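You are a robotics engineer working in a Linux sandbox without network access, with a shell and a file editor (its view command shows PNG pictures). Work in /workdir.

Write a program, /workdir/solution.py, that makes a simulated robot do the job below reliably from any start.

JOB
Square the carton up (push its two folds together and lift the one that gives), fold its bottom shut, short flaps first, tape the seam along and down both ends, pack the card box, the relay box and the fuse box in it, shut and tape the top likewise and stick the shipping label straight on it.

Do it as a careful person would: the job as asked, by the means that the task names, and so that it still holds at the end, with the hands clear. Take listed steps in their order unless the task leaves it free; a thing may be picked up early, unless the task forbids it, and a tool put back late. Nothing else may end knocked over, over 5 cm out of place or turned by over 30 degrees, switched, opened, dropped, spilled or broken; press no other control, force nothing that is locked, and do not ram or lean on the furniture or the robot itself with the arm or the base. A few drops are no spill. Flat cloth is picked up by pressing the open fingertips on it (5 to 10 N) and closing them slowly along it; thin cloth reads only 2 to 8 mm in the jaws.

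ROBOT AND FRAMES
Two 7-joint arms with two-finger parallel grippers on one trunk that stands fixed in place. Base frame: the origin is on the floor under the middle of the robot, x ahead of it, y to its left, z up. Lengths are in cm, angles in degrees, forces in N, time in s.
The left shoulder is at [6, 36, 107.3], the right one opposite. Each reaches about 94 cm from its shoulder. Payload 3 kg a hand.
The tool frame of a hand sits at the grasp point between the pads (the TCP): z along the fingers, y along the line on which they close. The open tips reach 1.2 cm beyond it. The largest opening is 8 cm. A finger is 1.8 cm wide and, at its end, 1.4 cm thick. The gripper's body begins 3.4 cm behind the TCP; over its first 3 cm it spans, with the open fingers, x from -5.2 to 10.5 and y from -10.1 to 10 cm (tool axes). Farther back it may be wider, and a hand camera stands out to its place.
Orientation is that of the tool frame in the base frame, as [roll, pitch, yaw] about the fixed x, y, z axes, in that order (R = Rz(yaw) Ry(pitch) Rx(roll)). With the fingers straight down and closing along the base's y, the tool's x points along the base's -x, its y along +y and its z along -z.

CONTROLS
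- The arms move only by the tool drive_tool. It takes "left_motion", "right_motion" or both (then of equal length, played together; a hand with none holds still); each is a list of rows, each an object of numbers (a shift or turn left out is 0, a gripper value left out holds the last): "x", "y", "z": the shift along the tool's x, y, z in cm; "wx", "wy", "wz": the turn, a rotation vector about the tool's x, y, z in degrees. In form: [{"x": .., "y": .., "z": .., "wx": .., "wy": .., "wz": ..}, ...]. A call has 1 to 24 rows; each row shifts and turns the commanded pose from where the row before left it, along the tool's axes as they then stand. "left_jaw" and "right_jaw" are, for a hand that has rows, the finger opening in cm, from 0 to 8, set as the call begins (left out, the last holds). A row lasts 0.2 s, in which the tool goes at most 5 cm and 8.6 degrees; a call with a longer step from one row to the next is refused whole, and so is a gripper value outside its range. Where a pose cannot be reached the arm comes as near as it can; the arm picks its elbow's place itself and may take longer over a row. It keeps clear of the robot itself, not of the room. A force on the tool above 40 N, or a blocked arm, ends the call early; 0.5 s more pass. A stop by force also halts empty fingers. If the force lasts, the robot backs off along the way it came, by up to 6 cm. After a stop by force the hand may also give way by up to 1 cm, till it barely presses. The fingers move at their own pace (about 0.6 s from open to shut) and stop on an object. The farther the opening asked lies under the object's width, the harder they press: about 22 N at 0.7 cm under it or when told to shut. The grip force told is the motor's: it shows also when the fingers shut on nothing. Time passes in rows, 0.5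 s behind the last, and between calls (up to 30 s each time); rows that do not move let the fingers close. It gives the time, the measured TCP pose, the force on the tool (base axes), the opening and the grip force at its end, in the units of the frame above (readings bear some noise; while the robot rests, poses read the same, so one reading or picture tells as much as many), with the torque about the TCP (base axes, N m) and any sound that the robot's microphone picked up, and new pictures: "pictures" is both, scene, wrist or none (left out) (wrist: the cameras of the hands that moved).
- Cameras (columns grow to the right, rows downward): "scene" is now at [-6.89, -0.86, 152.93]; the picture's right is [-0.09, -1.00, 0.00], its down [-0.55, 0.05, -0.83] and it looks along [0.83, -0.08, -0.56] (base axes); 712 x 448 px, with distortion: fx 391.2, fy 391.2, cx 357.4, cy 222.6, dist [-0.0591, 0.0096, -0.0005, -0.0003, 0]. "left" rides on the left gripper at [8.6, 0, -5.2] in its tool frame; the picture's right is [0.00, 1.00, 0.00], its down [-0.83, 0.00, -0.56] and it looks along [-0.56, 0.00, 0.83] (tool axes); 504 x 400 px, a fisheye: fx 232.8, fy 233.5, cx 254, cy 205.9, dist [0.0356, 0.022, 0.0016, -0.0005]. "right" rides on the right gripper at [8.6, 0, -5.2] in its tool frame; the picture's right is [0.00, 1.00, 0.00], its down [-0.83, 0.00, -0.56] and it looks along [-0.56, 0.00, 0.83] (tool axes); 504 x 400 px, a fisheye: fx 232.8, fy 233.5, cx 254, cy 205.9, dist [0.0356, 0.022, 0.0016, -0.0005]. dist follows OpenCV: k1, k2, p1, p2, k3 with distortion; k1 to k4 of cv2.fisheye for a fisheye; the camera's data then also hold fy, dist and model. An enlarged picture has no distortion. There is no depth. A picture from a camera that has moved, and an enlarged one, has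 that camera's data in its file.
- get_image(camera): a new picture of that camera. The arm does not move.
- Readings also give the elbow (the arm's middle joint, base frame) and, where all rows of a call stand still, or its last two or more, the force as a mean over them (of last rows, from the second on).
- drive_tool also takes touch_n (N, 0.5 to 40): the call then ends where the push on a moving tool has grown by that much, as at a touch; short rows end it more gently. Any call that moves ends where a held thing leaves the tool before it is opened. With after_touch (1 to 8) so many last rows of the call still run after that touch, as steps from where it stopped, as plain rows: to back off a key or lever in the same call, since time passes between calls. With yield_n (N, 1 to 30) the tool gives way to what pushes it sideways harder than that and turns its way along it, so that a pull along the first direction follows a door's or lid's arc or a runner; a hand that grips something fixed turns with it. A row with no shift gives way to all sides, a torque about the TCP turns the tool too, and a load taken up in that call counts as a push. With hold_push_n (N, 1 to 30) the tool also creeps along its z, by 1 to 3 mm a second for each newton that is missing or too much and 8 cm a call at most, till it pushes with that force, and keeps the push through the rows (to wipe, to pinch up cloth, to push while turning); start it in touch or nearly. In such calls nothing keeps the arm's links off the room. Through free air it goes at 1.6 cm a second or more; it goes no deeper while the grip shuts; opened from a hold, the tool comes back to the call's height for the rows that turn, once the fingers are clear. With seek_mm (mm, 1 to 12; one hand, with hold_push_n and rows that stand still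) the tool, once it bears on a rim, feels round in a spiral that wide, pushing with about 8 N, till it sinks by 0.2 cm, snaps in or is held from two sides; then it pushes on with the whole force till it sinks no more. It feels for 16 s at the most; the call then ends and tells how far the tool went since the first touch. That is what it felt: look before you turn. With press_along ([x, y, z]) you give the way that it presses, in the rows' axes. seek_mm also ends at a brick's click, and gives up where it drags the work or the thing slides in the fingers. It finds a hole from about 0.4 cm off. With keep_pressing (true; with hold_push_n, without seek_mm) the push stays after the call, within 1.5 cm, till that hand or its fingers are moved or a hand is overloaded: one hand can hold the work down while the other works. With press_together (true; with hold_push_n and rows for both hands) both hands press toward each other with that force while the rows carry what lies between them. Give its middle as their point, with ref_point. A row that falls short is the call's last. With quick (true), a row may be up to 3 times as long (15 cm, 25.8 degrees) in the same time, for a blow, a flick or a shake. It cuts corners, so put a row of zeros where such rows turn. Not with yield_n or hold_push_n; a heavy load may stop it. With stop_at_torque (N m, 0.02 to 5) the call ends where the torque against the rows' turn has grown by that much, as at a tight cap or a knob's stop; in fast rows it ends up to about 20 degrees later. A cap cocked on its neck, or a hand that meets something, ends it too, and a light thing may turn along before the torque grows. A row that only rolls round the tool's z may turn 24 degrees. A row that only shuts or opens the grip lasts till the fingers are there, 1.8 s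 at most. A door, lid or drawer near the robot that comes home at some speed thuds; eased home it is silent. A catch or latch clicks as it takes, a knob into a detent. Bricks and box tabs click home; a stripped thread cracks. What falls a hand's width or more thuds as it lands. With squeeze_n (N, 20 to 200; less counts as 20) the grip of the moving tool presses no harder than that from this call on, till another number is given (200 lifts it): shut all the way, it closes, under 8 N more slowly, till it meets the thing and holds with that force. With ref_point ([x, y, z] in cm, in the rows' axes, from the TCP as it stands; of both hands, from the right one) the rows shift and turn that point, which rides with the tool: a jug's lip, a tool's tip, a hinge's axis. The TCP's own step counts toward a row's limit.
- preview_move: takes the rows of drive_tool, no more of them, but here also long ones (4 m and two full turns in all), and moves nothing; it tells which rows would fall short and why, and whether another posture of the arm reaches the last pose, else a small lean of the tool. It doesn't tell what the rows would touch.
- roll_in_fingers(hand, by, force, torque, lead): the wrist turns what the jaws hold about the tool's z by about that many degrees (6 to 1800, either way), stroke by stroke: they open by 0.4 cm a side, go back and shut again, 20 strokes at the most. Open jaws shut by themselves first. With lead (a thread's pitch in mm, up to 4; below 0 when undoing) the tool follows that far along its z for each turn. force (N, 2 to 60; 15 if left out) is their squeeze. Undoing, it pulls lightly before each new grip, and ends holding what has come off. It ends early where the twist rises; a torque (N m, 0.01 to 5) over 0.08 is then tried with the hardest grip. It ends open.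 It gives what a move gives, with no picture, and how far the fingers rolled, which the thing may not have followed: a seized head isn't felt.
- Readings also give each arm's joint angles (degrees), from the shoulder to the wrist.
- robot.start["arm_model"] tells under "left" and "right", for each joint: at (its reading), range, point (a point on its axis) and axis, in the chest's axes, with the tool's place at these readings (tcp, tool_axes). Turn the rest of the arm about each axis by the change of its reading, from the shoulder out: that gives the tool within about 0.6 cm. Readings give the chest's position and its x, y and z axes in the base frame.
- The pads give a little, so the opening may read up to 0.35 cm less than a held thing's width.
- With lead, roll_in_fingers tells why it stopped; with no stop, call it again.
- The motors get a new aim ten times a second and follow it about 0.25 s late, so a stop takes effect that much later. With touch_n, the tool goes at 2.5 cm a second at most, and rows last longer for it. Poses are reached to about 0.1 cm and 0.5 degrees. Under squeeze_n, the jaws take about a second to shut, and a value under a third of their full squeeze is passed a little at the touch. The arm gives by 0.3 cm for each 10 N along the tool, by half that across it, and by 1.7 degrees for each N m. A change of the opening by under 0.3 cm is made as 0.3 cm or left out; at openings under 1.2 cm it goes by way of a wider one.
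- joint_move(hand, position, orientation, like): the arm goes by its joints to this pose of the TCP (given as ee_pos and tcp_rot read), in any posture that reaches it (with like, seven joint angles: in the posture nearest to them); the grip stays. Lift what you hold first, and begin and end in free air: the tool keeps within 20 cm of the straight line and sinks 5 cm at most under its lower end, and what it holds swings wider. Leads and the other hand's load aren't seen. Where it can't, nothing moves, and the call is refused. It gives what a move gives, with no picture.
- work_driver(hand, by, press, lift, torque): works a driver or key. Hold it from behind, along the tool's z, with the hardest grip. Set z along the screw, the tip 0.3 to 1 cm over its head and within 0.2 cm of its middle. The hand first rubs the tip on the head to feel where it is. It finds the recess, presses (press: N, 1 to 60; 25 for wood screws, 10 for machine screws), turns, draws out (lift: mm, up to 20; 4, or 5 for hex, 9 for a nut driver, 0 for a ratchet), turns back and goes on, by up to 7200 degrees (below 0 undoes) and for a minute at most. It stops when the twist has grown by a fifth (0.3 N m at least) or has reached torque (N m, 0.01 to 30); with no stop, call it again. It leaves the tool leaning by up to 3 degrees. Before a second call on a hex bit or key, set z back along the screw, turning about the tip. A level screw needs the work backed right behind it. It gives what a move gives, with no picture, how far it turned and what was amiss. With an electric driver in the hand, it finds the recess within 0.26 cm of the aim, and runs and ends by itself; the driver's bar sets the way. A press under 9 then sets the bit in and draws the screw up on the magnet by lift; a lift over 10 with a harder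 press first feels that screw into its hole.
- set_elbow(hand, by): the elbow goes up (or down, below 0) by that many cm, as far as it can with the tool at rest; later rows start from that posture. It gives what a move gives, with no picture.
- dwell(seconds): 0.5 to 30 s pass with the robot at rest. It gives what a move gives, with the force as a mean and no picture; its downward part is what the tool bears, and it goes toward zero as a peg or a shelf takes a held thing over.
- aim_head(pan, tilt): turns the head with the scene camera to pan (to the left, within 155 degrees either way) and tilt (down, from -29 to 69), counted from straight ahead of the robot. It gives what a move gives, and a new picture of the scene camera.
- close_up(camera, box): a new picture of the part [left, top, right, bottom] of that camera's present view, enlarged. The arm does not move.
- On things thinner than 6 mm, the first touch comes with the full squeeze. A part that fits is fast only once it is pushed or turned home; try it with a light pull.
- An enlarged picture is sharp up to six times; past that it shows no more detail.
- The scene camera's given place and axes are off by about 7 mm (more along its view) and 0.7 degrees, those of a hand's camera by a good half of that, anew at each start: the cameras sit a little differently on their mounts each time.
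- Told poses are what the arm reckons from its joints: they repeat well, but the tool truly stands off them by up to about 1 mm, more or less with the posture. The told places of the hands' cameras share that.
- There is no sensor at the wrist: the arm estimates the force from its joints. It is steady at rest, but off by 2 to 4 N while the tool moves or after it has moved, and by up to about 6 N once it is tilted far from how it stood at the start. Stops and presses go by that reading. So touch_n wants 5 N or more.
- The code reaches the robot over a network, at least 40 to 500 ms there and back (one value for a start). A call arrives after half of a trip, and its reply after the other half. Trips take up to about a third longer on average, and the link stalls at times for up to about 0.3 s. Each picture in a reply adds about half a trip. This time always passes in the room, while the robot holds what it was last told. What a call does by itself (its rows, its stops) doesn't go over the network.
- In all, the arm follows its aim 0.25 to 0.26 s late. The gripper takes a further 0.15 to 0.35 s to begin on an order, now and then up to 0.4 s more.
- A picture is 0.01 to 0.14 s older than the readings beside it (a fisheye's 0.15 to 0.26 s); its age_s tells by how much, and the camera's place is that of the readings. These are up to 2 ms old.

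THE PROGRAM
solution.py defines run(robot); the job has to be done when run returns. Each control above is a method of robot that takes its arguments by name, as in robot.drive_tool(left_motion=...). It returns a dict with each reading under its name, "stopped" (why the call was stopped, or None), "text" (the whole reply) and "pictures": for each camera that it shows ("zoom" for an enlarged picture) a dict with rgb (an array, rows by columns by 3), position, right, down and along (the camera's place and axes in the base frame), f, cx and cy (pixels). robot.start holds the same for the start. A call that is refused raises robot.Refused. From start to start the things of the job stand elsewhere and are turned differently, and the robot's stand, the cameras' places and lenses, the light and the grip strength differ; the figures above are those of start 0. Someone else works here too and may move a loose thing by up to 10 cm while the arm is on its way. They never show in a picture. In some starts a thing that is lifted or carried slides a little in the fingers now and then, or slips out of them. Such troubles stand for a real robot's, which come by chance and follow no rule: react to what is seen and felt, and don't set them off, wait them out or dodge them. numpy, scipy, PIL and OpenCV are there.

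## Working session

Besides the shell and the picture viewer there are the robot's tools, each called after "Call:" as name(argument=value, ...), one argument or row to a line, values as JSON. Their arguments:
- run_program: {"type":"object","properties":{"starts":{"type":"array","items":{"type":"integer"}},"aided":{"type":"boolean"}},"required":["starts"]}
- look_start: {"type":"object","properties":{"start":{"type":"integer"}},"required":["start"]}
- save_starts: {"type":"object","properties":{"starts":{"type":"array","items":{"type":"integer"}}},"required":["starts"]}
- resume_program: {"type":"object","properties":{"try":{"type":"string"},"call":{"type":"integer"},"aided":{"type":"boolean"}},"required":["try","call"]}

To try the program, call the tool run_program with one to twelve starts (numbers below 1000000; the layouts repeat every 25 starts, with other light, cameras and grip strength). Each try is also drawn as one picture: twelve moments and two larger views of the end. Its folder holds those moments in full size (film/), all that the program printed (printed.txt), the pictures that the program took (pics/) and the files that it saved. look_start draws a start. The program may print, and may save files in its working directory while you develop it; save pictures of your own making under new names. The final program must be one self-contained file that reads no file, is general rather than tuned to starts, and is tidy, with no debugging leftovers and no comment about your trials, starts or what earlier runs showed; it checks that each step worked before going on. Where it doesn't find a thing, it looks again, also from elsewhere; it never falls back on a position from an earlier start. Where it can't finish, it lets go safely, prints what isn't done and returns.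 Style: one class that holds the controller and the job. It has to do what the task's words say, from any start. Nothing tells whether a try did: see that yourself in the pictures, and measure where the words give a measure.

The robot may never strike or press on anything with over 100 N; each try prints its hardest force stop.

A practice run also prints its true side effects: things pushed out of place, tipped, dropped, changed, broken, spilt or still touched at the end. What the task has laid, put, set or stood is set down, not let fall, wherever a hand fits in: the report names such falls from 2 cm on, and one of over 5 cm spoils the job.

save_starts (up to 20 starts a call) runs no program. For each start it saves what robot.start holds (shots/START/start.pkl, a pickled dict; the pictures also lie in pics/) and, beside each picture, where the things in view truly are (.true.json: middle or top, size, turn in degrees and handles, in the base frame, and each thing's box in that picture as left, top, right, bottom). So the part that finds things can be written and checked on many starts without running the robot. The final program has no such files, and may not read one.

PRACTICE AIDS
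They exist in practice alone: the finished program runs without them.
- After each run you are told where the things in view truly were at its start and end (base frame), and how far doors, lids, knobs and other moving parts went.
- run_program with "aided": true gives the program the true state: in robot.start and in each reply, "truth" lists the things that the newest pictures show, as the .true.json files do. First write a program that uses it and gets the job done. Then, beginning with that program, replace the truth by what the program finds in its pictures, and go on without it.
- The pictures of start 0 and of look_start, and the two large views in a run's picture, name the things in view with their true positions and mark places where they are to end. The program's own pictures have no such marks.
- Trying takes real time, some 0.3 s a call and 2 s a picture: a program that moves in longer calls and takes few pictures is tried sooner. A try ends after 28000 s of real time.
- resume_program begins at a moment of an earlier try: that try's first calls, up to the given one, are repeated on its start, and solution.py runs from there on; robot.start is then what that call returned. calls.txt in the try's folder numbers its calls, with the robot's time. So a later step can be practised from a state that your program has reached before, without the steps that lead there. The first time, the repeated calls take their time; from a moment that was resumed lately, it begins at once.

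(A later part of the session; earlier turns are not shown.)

View /workdir/pics/s.png

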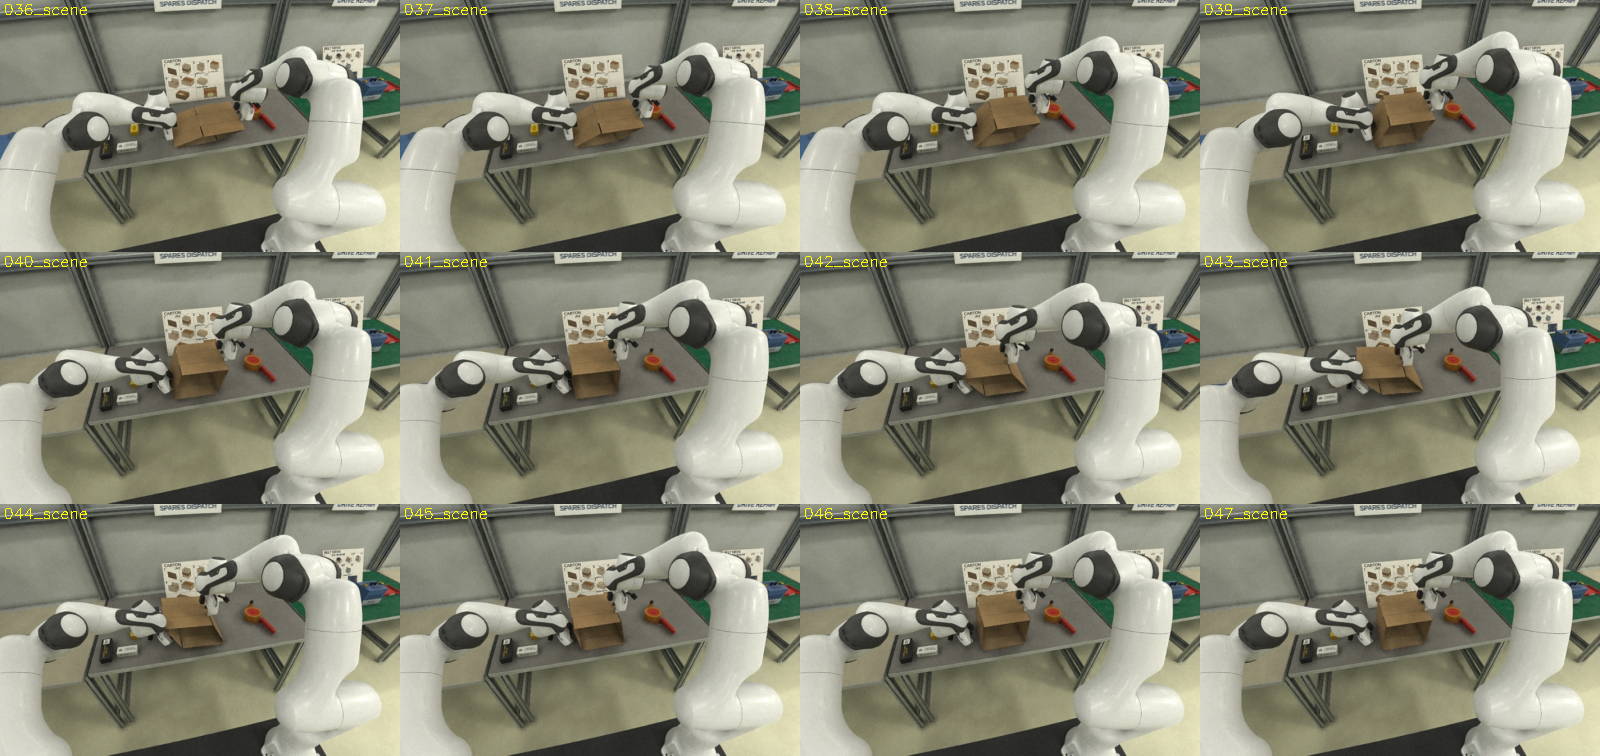

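```bash
cd /workdir; ls; cat dev/lib.py; cat dev/mk.sh; ls runs
```

```text
dev
pics
runs
shots
solution.py
start0
t_list.py
import numpy as np, cv2, math
from scipy.spatial.transform import Rotation as Rot, Slerp
np.set_printoptions(precision=2,suppress=True,linewidth=200)
def rpy2R(r): return Rot.from_euler('xyz', r, degrees=True).as_matrix()
def R2rpy(R): return Rot.from_matrix(R).as_euler('xyz', degrees=True)
def V(*a): return np.array(a,float)
def unit(v): v=np.array(v,float); return v/np.linalg.norm(v)
def frame(z, y=None, x=None):
    z=unit(z)
    if y is not None:
        y=np.array(y,float); y=unit(y-z*(y@z)); x=np.cross(y,z)
    else:
        x=np.array(x,float); x=unit(x-z*(x@z)); y=np.cross(z,x)
    return np.stack([x,y,z],1)
def Ra(ax,a): return Rot.from_rotvec(unit(ax)*math.radians(a)).as_matrix()
def Rz(a): return Ra([0,0,1],a)
def Ry(a): return Ra([0,1,0],a)
def Rx(a): return Ra([1,0,0],a)
def ang(Ra_,Rb): return math.degrees(Rot.from_matrix(Ra_.T@Rb).magnitude())
DOWN=np.diag([-1.,1,-1])
L,R_='left','right'
class B:
    def __init__(s,robot):
        s.r=robot; s.last=robot.start; s.T={}; s.note(robot.start)
        s.cmd={h:s.pose(h) for h in('left','right')}; s.v=True
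    def note(s,r):
        if 'left_ee_pos' in r: s.last=r
        for t in r.get('truth') or []: s.T[t['name']]=t
        return r
    def pose(s,h): return np.array(s.last[h+'_ee_pos'],float), rpy2R(s.last[h+'_tcp_rot'])
    def F(s,h): return np.array(s.last[h+'_ft_force'])
    def path(s,step=4,rot=8,jaw=None,**kw):
        ways={h:kw.pop(h) for h in (L,R_) if h in kw}
        ways={h:[(s.cmd[h][0] if w[0] is None else np.array(w[0],float),w[1]) for w in ws] for h,ws in ways.items()}
        n=max(len(w) for w in ways.values()); P={h:[s.cmd[h]] for h in ways}
        for i in range(n):
            tg={}
            for h,w in ways.items():
                p,R=w[min(i,len(w)-1)]; tg[h]=(p,P[h][-1][1] if R is None else R)
            k=max(max(1,math.ceil(max(np.linalg.norm(tg[h][0]-P[h][-1][0])/step,ang(tg[h][1],P[h][-1][1])/rot)-1e-6)) for h in ways)
            for h in ways:
                p0,R0=P[h][-1]; rv=Rot.from_matrix(R0.T@tg[h][1]).as_rotvec()
                for j in range(1,k+1): P[h].append((p0+(tg[h][0]-p0)*j/k,R0@Rot.from_rotvec(rv*j/k).as_matrix()))
        N=len(next(iter(P.values())))-1; pic=kw.pop('pictures',None)
        for i in range(0,N,24):
            a={}
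            for h in ways:
                rows=[]
                for j in range(i,min(N,i+24)):
                    (p0,R0),(p1,R1)=P[h][j],P[h][j+1]; l=R0.T@(p1-p0); w=np.degrees(Rot.from_matrix(R0.T@R1).as_rotvec())
                    rows.append(dict(zip(('x','y','z','wx','wy','wz'),map(float,[*l,*w]))))
                a[h+'_motion']=rows
                if jaw and h in jaw: a[h+'_jaw']=jaw[h]
            if pic and i+24>=N: a['pictures']=pic
            s.note(s.r.drive_tool(**a,**kw)); s.snd=getattr(s,'snd','')+heard(s)+'|'
            if s.last['stopped']:
                print('STOP',s.last['stopped'])
                for h in ways: s.cmd[h]=s.pose(h)
                break
            for h in ways: s.cmd[h]=P[h][min(N,i+24)]
        for h in ways:
            e=s.pose(h)[0]-P[h][-1][0]; ea=ang(s.pose(h)[1],P[h][-1][1])
            if s.v: print('#%d'%s.r._n,h[0],'at',s.pose(h)[0],'err',e,'%.1f'%ea,'F',s.F(h),'M',s.last[h+'_moment'],'w',s.last[h+'_grip_width'],s.last[h+'_finger_force'])
            if (np.linalg.norm(e)>1.5 or ea>5 or 'hold_push_n' in kw) : s.cmd[h]=s.pose(h)
        s.extra(('out of reach','leant'))
        return s.last
    def extra(s,keys=None):
        for l in s.last['text'].split('\n'):
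            if keys is not None:
                if any(k in l for k in keys): print('   >',l)
            elif not l.startswith(('left_','right_','clock','chest','head','truth','left joints','right joints')): print('   >',l[:300])
    def go(s,h,p=None,R=None,jaw=None,**kw):
        return s.path(**{h:[(p,R)]},jaw=None if jaw is None else {h:jaw},**kw)
    def rel(s,h,d,R=None,**kw): return s.go(h,s.cmd[h][0]+np.array(d,float),R,**kw)
    def grip(s,h,w,**kw): return s.go(h,None,None,jaw=w,**kw)
    def jm(s,h,p,R,like=None):
        a=dict(hand=h,position=[float(x) for x in p],orientation=[float(x) for x in R2rpy(R)])
        if like is not None: a['like']=[float(x) for x in like]
        s.note(s.r.joint_move(**a)); s.cmd[h]=(np.array(p,float),R); print('jm',h,s.pose(h)[0],s.last[h+'_joint angles'])
    def img(s,c='scene'): return s.note(s.r.get_image(camera=c))
    def zoom(s,pt,size=30,c='scene'):
        if c not in getattr(s,'cams',{}) or c!='scene':
            s.cams=getattr(s,'cams',{}); s.cams[c]=s.img(c)['pictures'][c]
        k=s.cams[c]; u,v=project(k,[pt])[0]; d=np.linalg.norm(np.array(pt)-k['position']); w=k['f']*size/d
        H,W=k['rgb'].shape[:2]; h=w*H/W
        return s.note(s.r.close_up(camera=c,box=[int(max(0,u-w)),int(max(0,v-h)),int(min(W,u+w)),int(min(H,v+h))]))
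    def head(s,pan,tilt):
        r=s.note(s.r.aim_head(pan=pan,tilt=tilt)); s.cams=getattr(s,'cams',{}); s.cams['scene']=r['pictures']['scene']
    def state(s):
        o=[]
        for n,t in s.T.items():
            if 'now' in t: o.append('%s %.1f'%(n.replace('carton ',''),t['now']))
        print('   ST',', '.join(sorted(o)),'|',{k:v for k,v in s.T.get('carton',{}).items() if k in('centre','yaw','tilt')})
def project(k,P):
    P=np.array(P,float)-k['position']; x,y,z=P@k['right'],P@k['down'],P@k['along']
    d=k.get('dist'); fy=k.get('fy',k['f'])
    if k.get('model')=='fisheye':
        r=np.hypot(x,y); t=np.arctan2(r,z); td=t*(1+d[0]*t**2+d[1]*t**4+d[2]*t**6+d[3]*t**8); a,b=x/r*td,y/r*td
    else:
        a,b=x/z,y/z
        if d is not None:
            r2=a*a+b*b; g=1+d[0]*r2+d[1]*r2*r2; a,b=a*g+2*d[2]*a*b+d[3]*(r2+2*a*a),b*g+d[2]*(r2+2*b*b)+2*d[3]*a*b
    return np.stack([k['f']*a+k['cx'],fy*b+k['cy']],-1)
def lookat(cam,tg,xdir):
    """tool pose that puts the hand camera at cam, looking at tg; xdir: rough direction of tool x"""
    al=unit(np.array(tg,float)-cam); up=np.array(xdir,float); up=unit(up-al*(up@al))
    Cw=np.stack([np.cross(-up,al),-up,al],1); Ct=np.array([[0,1,0],[-.829,0,-.559],[-.559,0,.829]]).T
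    R=Rot.from_matrix(Cw@Ct.T).as_matrix(); return np.array(cam,float)-R@V(8.6,0,-5.2),R
def walls(b):
    return ' '.join('%s=%.1f'%(t['name'].replace('carton ','').replace(' ','_'),t['now']) for t in b.last.get('truth',[]) if 'wall' in t['name'])
def flaps(b):
    sh=lambda n:''.join(w[0] for w in n.split()[1:3])
    return ' '.join('%s=%.0f'%(sh(t['name']),t['now']) for t in sorted(b.last.get('truth',[]),key=lambda t:t['name'].split()[-2:]+[t['name']]) if 'now' in t)+' '+str([(t['centre'],t['yaw'],t['tilt']) for t in b.last.get('truth',[]) if t['name']=='carton'])
def edgepose(y,z,t,side,X):
    "pose whose leading tip edge is at (X,y,z); side=+1 left hand; t tilt, tips leading"
    R=Rx(-side*t)@Rz(-side*90)@DOWN
    return V(X,y,z)-R@V(-.9,0,1.2),R
def gtruth(b): return [(t['centre'],t['yaw'],t['tilt'],t.get('handles')) for t in b.last.get('truth',[]) if 'gun' in t['name']]
def gunfn(beta,tg=V(-5,-1.7,0.2),flip=False):
    Rt=Ry(-beta)@(Rz(180) if flip else np.eye(3))@DOWN; ro=V(14.15,-5.05,0)
    def gun(p,phi,w=V(0,-1,0),n=V(0,0,-1)):
        u=Ra(w,-phi)@n; G=np.stack([u,np.cross(w,u),w],1); return np.array(p,float)+G@(tg-ro),G@Rt
    return gun
def sq(h,c,rho,half,yaw=0,off=V(0,0,0)):
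    s=1 if h==L else -1
    R=Rz(yaw)@Ry(rho)@frame([0,-s,0],x=[0,0,1])   # rho=0 camera up ; rho=-90 camera toward robot
    return V(*c)+Rz(yaw)@(V(0,s*(half+1.2),0)+off),R
def heard(b): return ' '.join(l.split('heard:')[1].strip() for l in b.last['text'].split('\n') if 'heard:' in l)
def sq2(h,c,rho,half,gam=0):
    "squeeze pose, hand rocked about its tool y so that it points down by gam*|cos rho|"
    s=1 if h==L else -1; g=gam*math.cos(math.radians(rho))
    R=Ry(rho)@frame([0,-s,0],x=[0,0,1])@Ry(-g)
    return V(*c)+V(0,s*(half+.9*abs(math.sin(math.radians(g)))),0)-R@V(0,0,1.2),R
def pinch(az,t,side=1):
    "hand pointing along azimuth az, pitched down t, jaws closing up/down; side=+1 camera to the left of the pointing direction"
    return Rz(az)@Ry(t)@frame([1,0,0],x=[0,side,0])
#!/bin/bash
cat /workdir/dev/lib.py - > /workdir/solution.py
003_start3
004_start3
005_start10
006_start10
007_start10
008_start10
009_start10
010_start10
011_start10
012_start10
013_start10
014_start10
015_start10
016_start10
017_start10
018_start10
019_start10
020_start10
021_start10
022_start10
023_start10
024_start10
025_start10
026_start10
027_start10
028_start10
029_start10
030_start10
031_start10
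032_start10
033_start10
034_start10
035_start10
036_start10
037_start10
038_start10
039_start10
040_start10
041_start10
042_start10
```

```bash
cd /workdir; n=$(wc -l < dev/lib.py); for r in 008 011 019 020 022 023; do echo "=== $r"; awk '/^def run/{p=1} p' runs/${r}_start10/solution.py; done
```

```text
=== 008
def run(robot):
    b=B(robot); b.v=False
    b.head(-12,42)
    Rg=Rz(4)@DOWN
    b.path(left=[([68.3,5,90],Rg),([68.3,5,76.4],Rg)],right=[([72,-45,90],Rz(90)@DOWN)],jaw={L:8,R_:5})
    b.grip(L,5); b.path(left=[([68.3,5,85],Rg),([68,35,85],Rg),([68,35,76.5],Rg)]); b.grip(L,8); b.rel(L,[0,0,10]); 
    X=72
    b.path(left=[edgepose(0,84,0,1,X)],jaw={L:5})
    print('n',robot._n)
    for tl,zl,tr,zr,who in ((8,74.3,8,75.05,R_),(0,74.1,0,74.1,L)):
        print('CONFIG',tl,tr)
        b.path(left=[edgepose(0,76,tl,1,X),edgepose(0,zl,tl,1,X),edgepose(-1.5,zl,tl,1,X)],right=[edgepose(-44,76,tr,-1,X),edgepose(-44,zr,tr,-1,X),edgepose(-42.7,zr,tr,-1,X)],step=1.5)
        for i in range(14):
            f=-b.F(R_)[1]
            print(b.pose(L)[0],b.pose(R_)[0],b.F(L),b.F(R_),walls(b))
            if f>27 or b.last['stopped']: break
            b.rel(R_,[0,.25,0],step=.3,pictures='wrist')
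        for dz in (.2,.3,.5,1,1):
            b.rel(who,[0,0.03*(1 if who==R_ else -1),dz],step=.3,pictures='wrist'); print(dz,b.pose(L)[0],b.pose(R_)[0],b.F(L),b.F(R_),walls(b))
            if b.last['stopped']: break
        b.rel(who,[0,0,-3],step=.5)
        b.path(left=[edgepose(0,zl,tl,1,X),edgepose(0,78,tl,1,X)],right=[edgepose(-44,zr,tr,-1,X),edgepose(-44,78,tr,-1,X)],step=1)
=== 011
def run(robot):
    b=B(robot); b.v=False; X=72
    print(walls(b),b.pose(R_)[0])
    def rp(th,dn):
        t=math.radians(th); return edgepose(-25.5-17*math.cos(t)-.35*math.sin(t),74.35+17*math.sin(t)-.35*math.cos(t)-dn,8,-1,X)
    b.cmd[L]=edgepose(-1.5,74.3,8,1,X); b.cmd[R_]=(b.cmd[R_][0]+V(0,1.1,0),b.cmd[R_][1])
    def show(s): print(s,b.pose(L)[0],b.pose(R_)[0],b.F(L),b.F(R_),walls(b))
    th0=14
    for th,dn,tl in ((22,0,8),(30,.2,8),(45,.6,8),(60,1,15),(75,1,28),(90,1,28),(105,1,28),(120,1,28)):
        b.path(right=[rp((th+th0)/2,dn),rp(th,dn)],left=[edgepose(-1.5,74.3+.015*tl,tl,1,X)],step=1.5,pictures='both'); show(th); th0=th
    for th in (105,90,75,60):
        b.path(right=[rp(th,1)],step=1.5,pictures='both'); show(th)
    b.note(robot.dwell(seconds=10)); b.img('right'); show('dwell')
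=== 019
def run(robot):
    b=B(robot); b.v=False
    b.path(left=[([66,8,84],None),([60,12,98],DOWN)],right=[([70,-30,104],None),([66,-42,100],DOWN)],jaw={L:7,R_:7})
    c=V(73.2,-19.9,85.2); yw=7
    both=lambda c,rho,half,yaw:dict(left=[sq(L,c,rho,half,yaw)],right=[sq(R_,c,rho,half,yaw)])
    b.path(**both(c+V(0,0,10),-90,17,yw)); b.path(**both(c,-90,16,yw),pictures='scene'); print(flaps(b))
    for half in (13,12.3,12,11.7):
        b.path(**both(c,-90,half,yw),step=.6,pictures='scene'); print(half,b.F(L),b.F(R_),flaps(b))
    b.path(**both(c+V(0,0,3),-90,11.7,yw),step=1,pictures='scene'); print(flaps(b))
    c=V(62,-14,96)
    b.path(**both(c,-90,11.7,0),step=2,pictures='scene'); print(flaps(b))
    b.path(**both(c,0,11.7,0),rot=6,pictures='scene'); print(flaps(b))
    print(b.pose(L)[0],b.pose(R_)[0])
=== 020
def run(robot):
    b=B(robot); b.v=False
    both=lambda c,rho,half,yaw=0:dict(left=[sq(L,c,rho,half,yaw)],right=[sq(R_,c,rho,half,yaw)])
    b.cmd={L:sq(L,V(62,-14,96),0,11.7),R_:sq(R_,V(62,-14,96),0,11.7)}
    b.path(**both(V(68.6,-14,91),0,11.7),step=2); b.path(**both(V(68.6,-14,89.45),0,11.7),step=.4,pictures='scene'); print(b.F(L),b.F(R_),flaps(b))
    b.path(**both(V(68.6,-14,89.45),0,14),step=.5,pictures='scene'); print(flaps(b))
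    for t in b.last['truth']:
        if 'bottom' in t['name']: print(t['name'],t['pivot'],t['axis'])
    T=b.T; pv={L:V(*T['carton left bottom flap']['pivot']),R_:V(*T['carton right bottom flap']['pivot'])}
    def fork(h,a,z):
        s=1 if h==L else -1
        return pv[h]+V(0,s*(5.3-a),z+1.15),DOWN
    b.path(**both(V(66,-14,100),0,22)); b.path(left=[fork(L,-5,14)],right=[fork(R_,-5,14)],jaw={L:8,R_:8})
    def f(*az,pic='scene'):
        b.path(left=[fork(L,*p) for p in az],right=[fork(R_,*p) for p in az],step=1,pictures=pic); print(az[-1],b.F(L),b.F(R_),flaps(b))
    f((-3,6.5)); f((2,6)); f((3,3.5)); f((3,.4)); f((3,7.5),(-2,10)); f((-2,7),(2,6),(3,3.5),(3,-1.5)); f((3,7.5)); f((3,-3.2)); f((3,7.5))
    b.note(robot.dwell(seconds=10)); b.img(); print(flaps(b))
=== 022
def run(robot):
    b=B(robot); b.v=False
    pv={L:V(66,-1.8,92.3),R_:V(65.8,-26.2,92.3)}
    def fork(h,a,z,w=8):
        s=1 if h==L else -1
        return pv[h]+V(0,s*(1.3+w/2-a),z+1.15),DOWN
    def f(*az,pic='scene',**kw):
        b.path(left=[fork(L,*p) for p in az],right=[fork(R_,*p) for p in az],step=1,pictures=pic,**kw); print(az[-1],b.F(L),b.F(R_),flaps(b)[:50])
    f((3,3),(3.3,-1)); b.note(robot.dwell(seconds=30)); print(b.F(L),b.F(R_)); f((3,5))
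    f((3,3),(3.3,-1)); b.note(robot.dwell(seconds=30));b.note(robot.dwell(seconds=30)); print(b.F(L),b.F(R_)); f((3,5))
    b.note(robot.dwell(seconds=20)); b.img(); print(flaps(b)[:50])
    f((3.3,0),(3.3,-3.6)); f((2.8,-3.6)); f((2.3,-3.6)); f((2,-3.6)); f((3.3,-3.6),(3.3,5))
=== 023
def run(robot):
    b=B(robot); b.v=False
    C=V(65.85,-14.05,0)
    R0=Rz(90)@DOWN
    b.path(left=[(V(62,12,108),None)],right=[(V(68,-28,110),None),(V(74.4,-14,108),R0),(V(74.4,-14,100),R0)],jaw={R_:4})
    b.grip(R_,0)
    b.path(right=[(C+Rz(-a)@V(8.55,0,100),Rz(-a)@R0) for a in range(5,91,5)],pictures='scene'); print(flaps(b))
    b.grip(R_,5); b.rel(R_,[0,0,6],pictures='scene'); print(flaps(b))
    T=b.T; pv={L:V(*T['carton front bottom flap']['pivot']),R_:V(*T['carton back bottom flap']['pivot'])}; print(pv)
    if pv[L][1]<pv[R_][1]: pv={L:pv[R_],R_:pv[L]}
    def bp(h,th,r,t=35,lift=.2):
        s=1 if h==L else -1; R=Rx(-s*t)@Rz(-s*90)@DOWN; a=math.radians(th)
        p=pv[h]+V(0,-s*(r*math.sin(a)-lift*math.cos(a)),r*math.cos(a)+lift*math.sin(a))
        return p-R@V(-.9 if th<90-t else .9,0,1.15),R
    def f(*ths,r=5.5):
        b.path(left=[bp(L,t,r) for t in ths],right=[bp(R_,t,r) for t in ths],step=1.5,pictures='scene'); print(ths[-1],b.F(L),b.F(R_),flaps(b))
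    b.path(left=[(V(66,8,108),bp(L,0,5)[1])],right=[(V(66,-36,108),bp(R_,0,5)[1])],jaw={L:6,R_:6})
    f(-40); f(-10,10,25); f(40,54); f(65,80,90); f(95); f(80,65,50,35,20)
```

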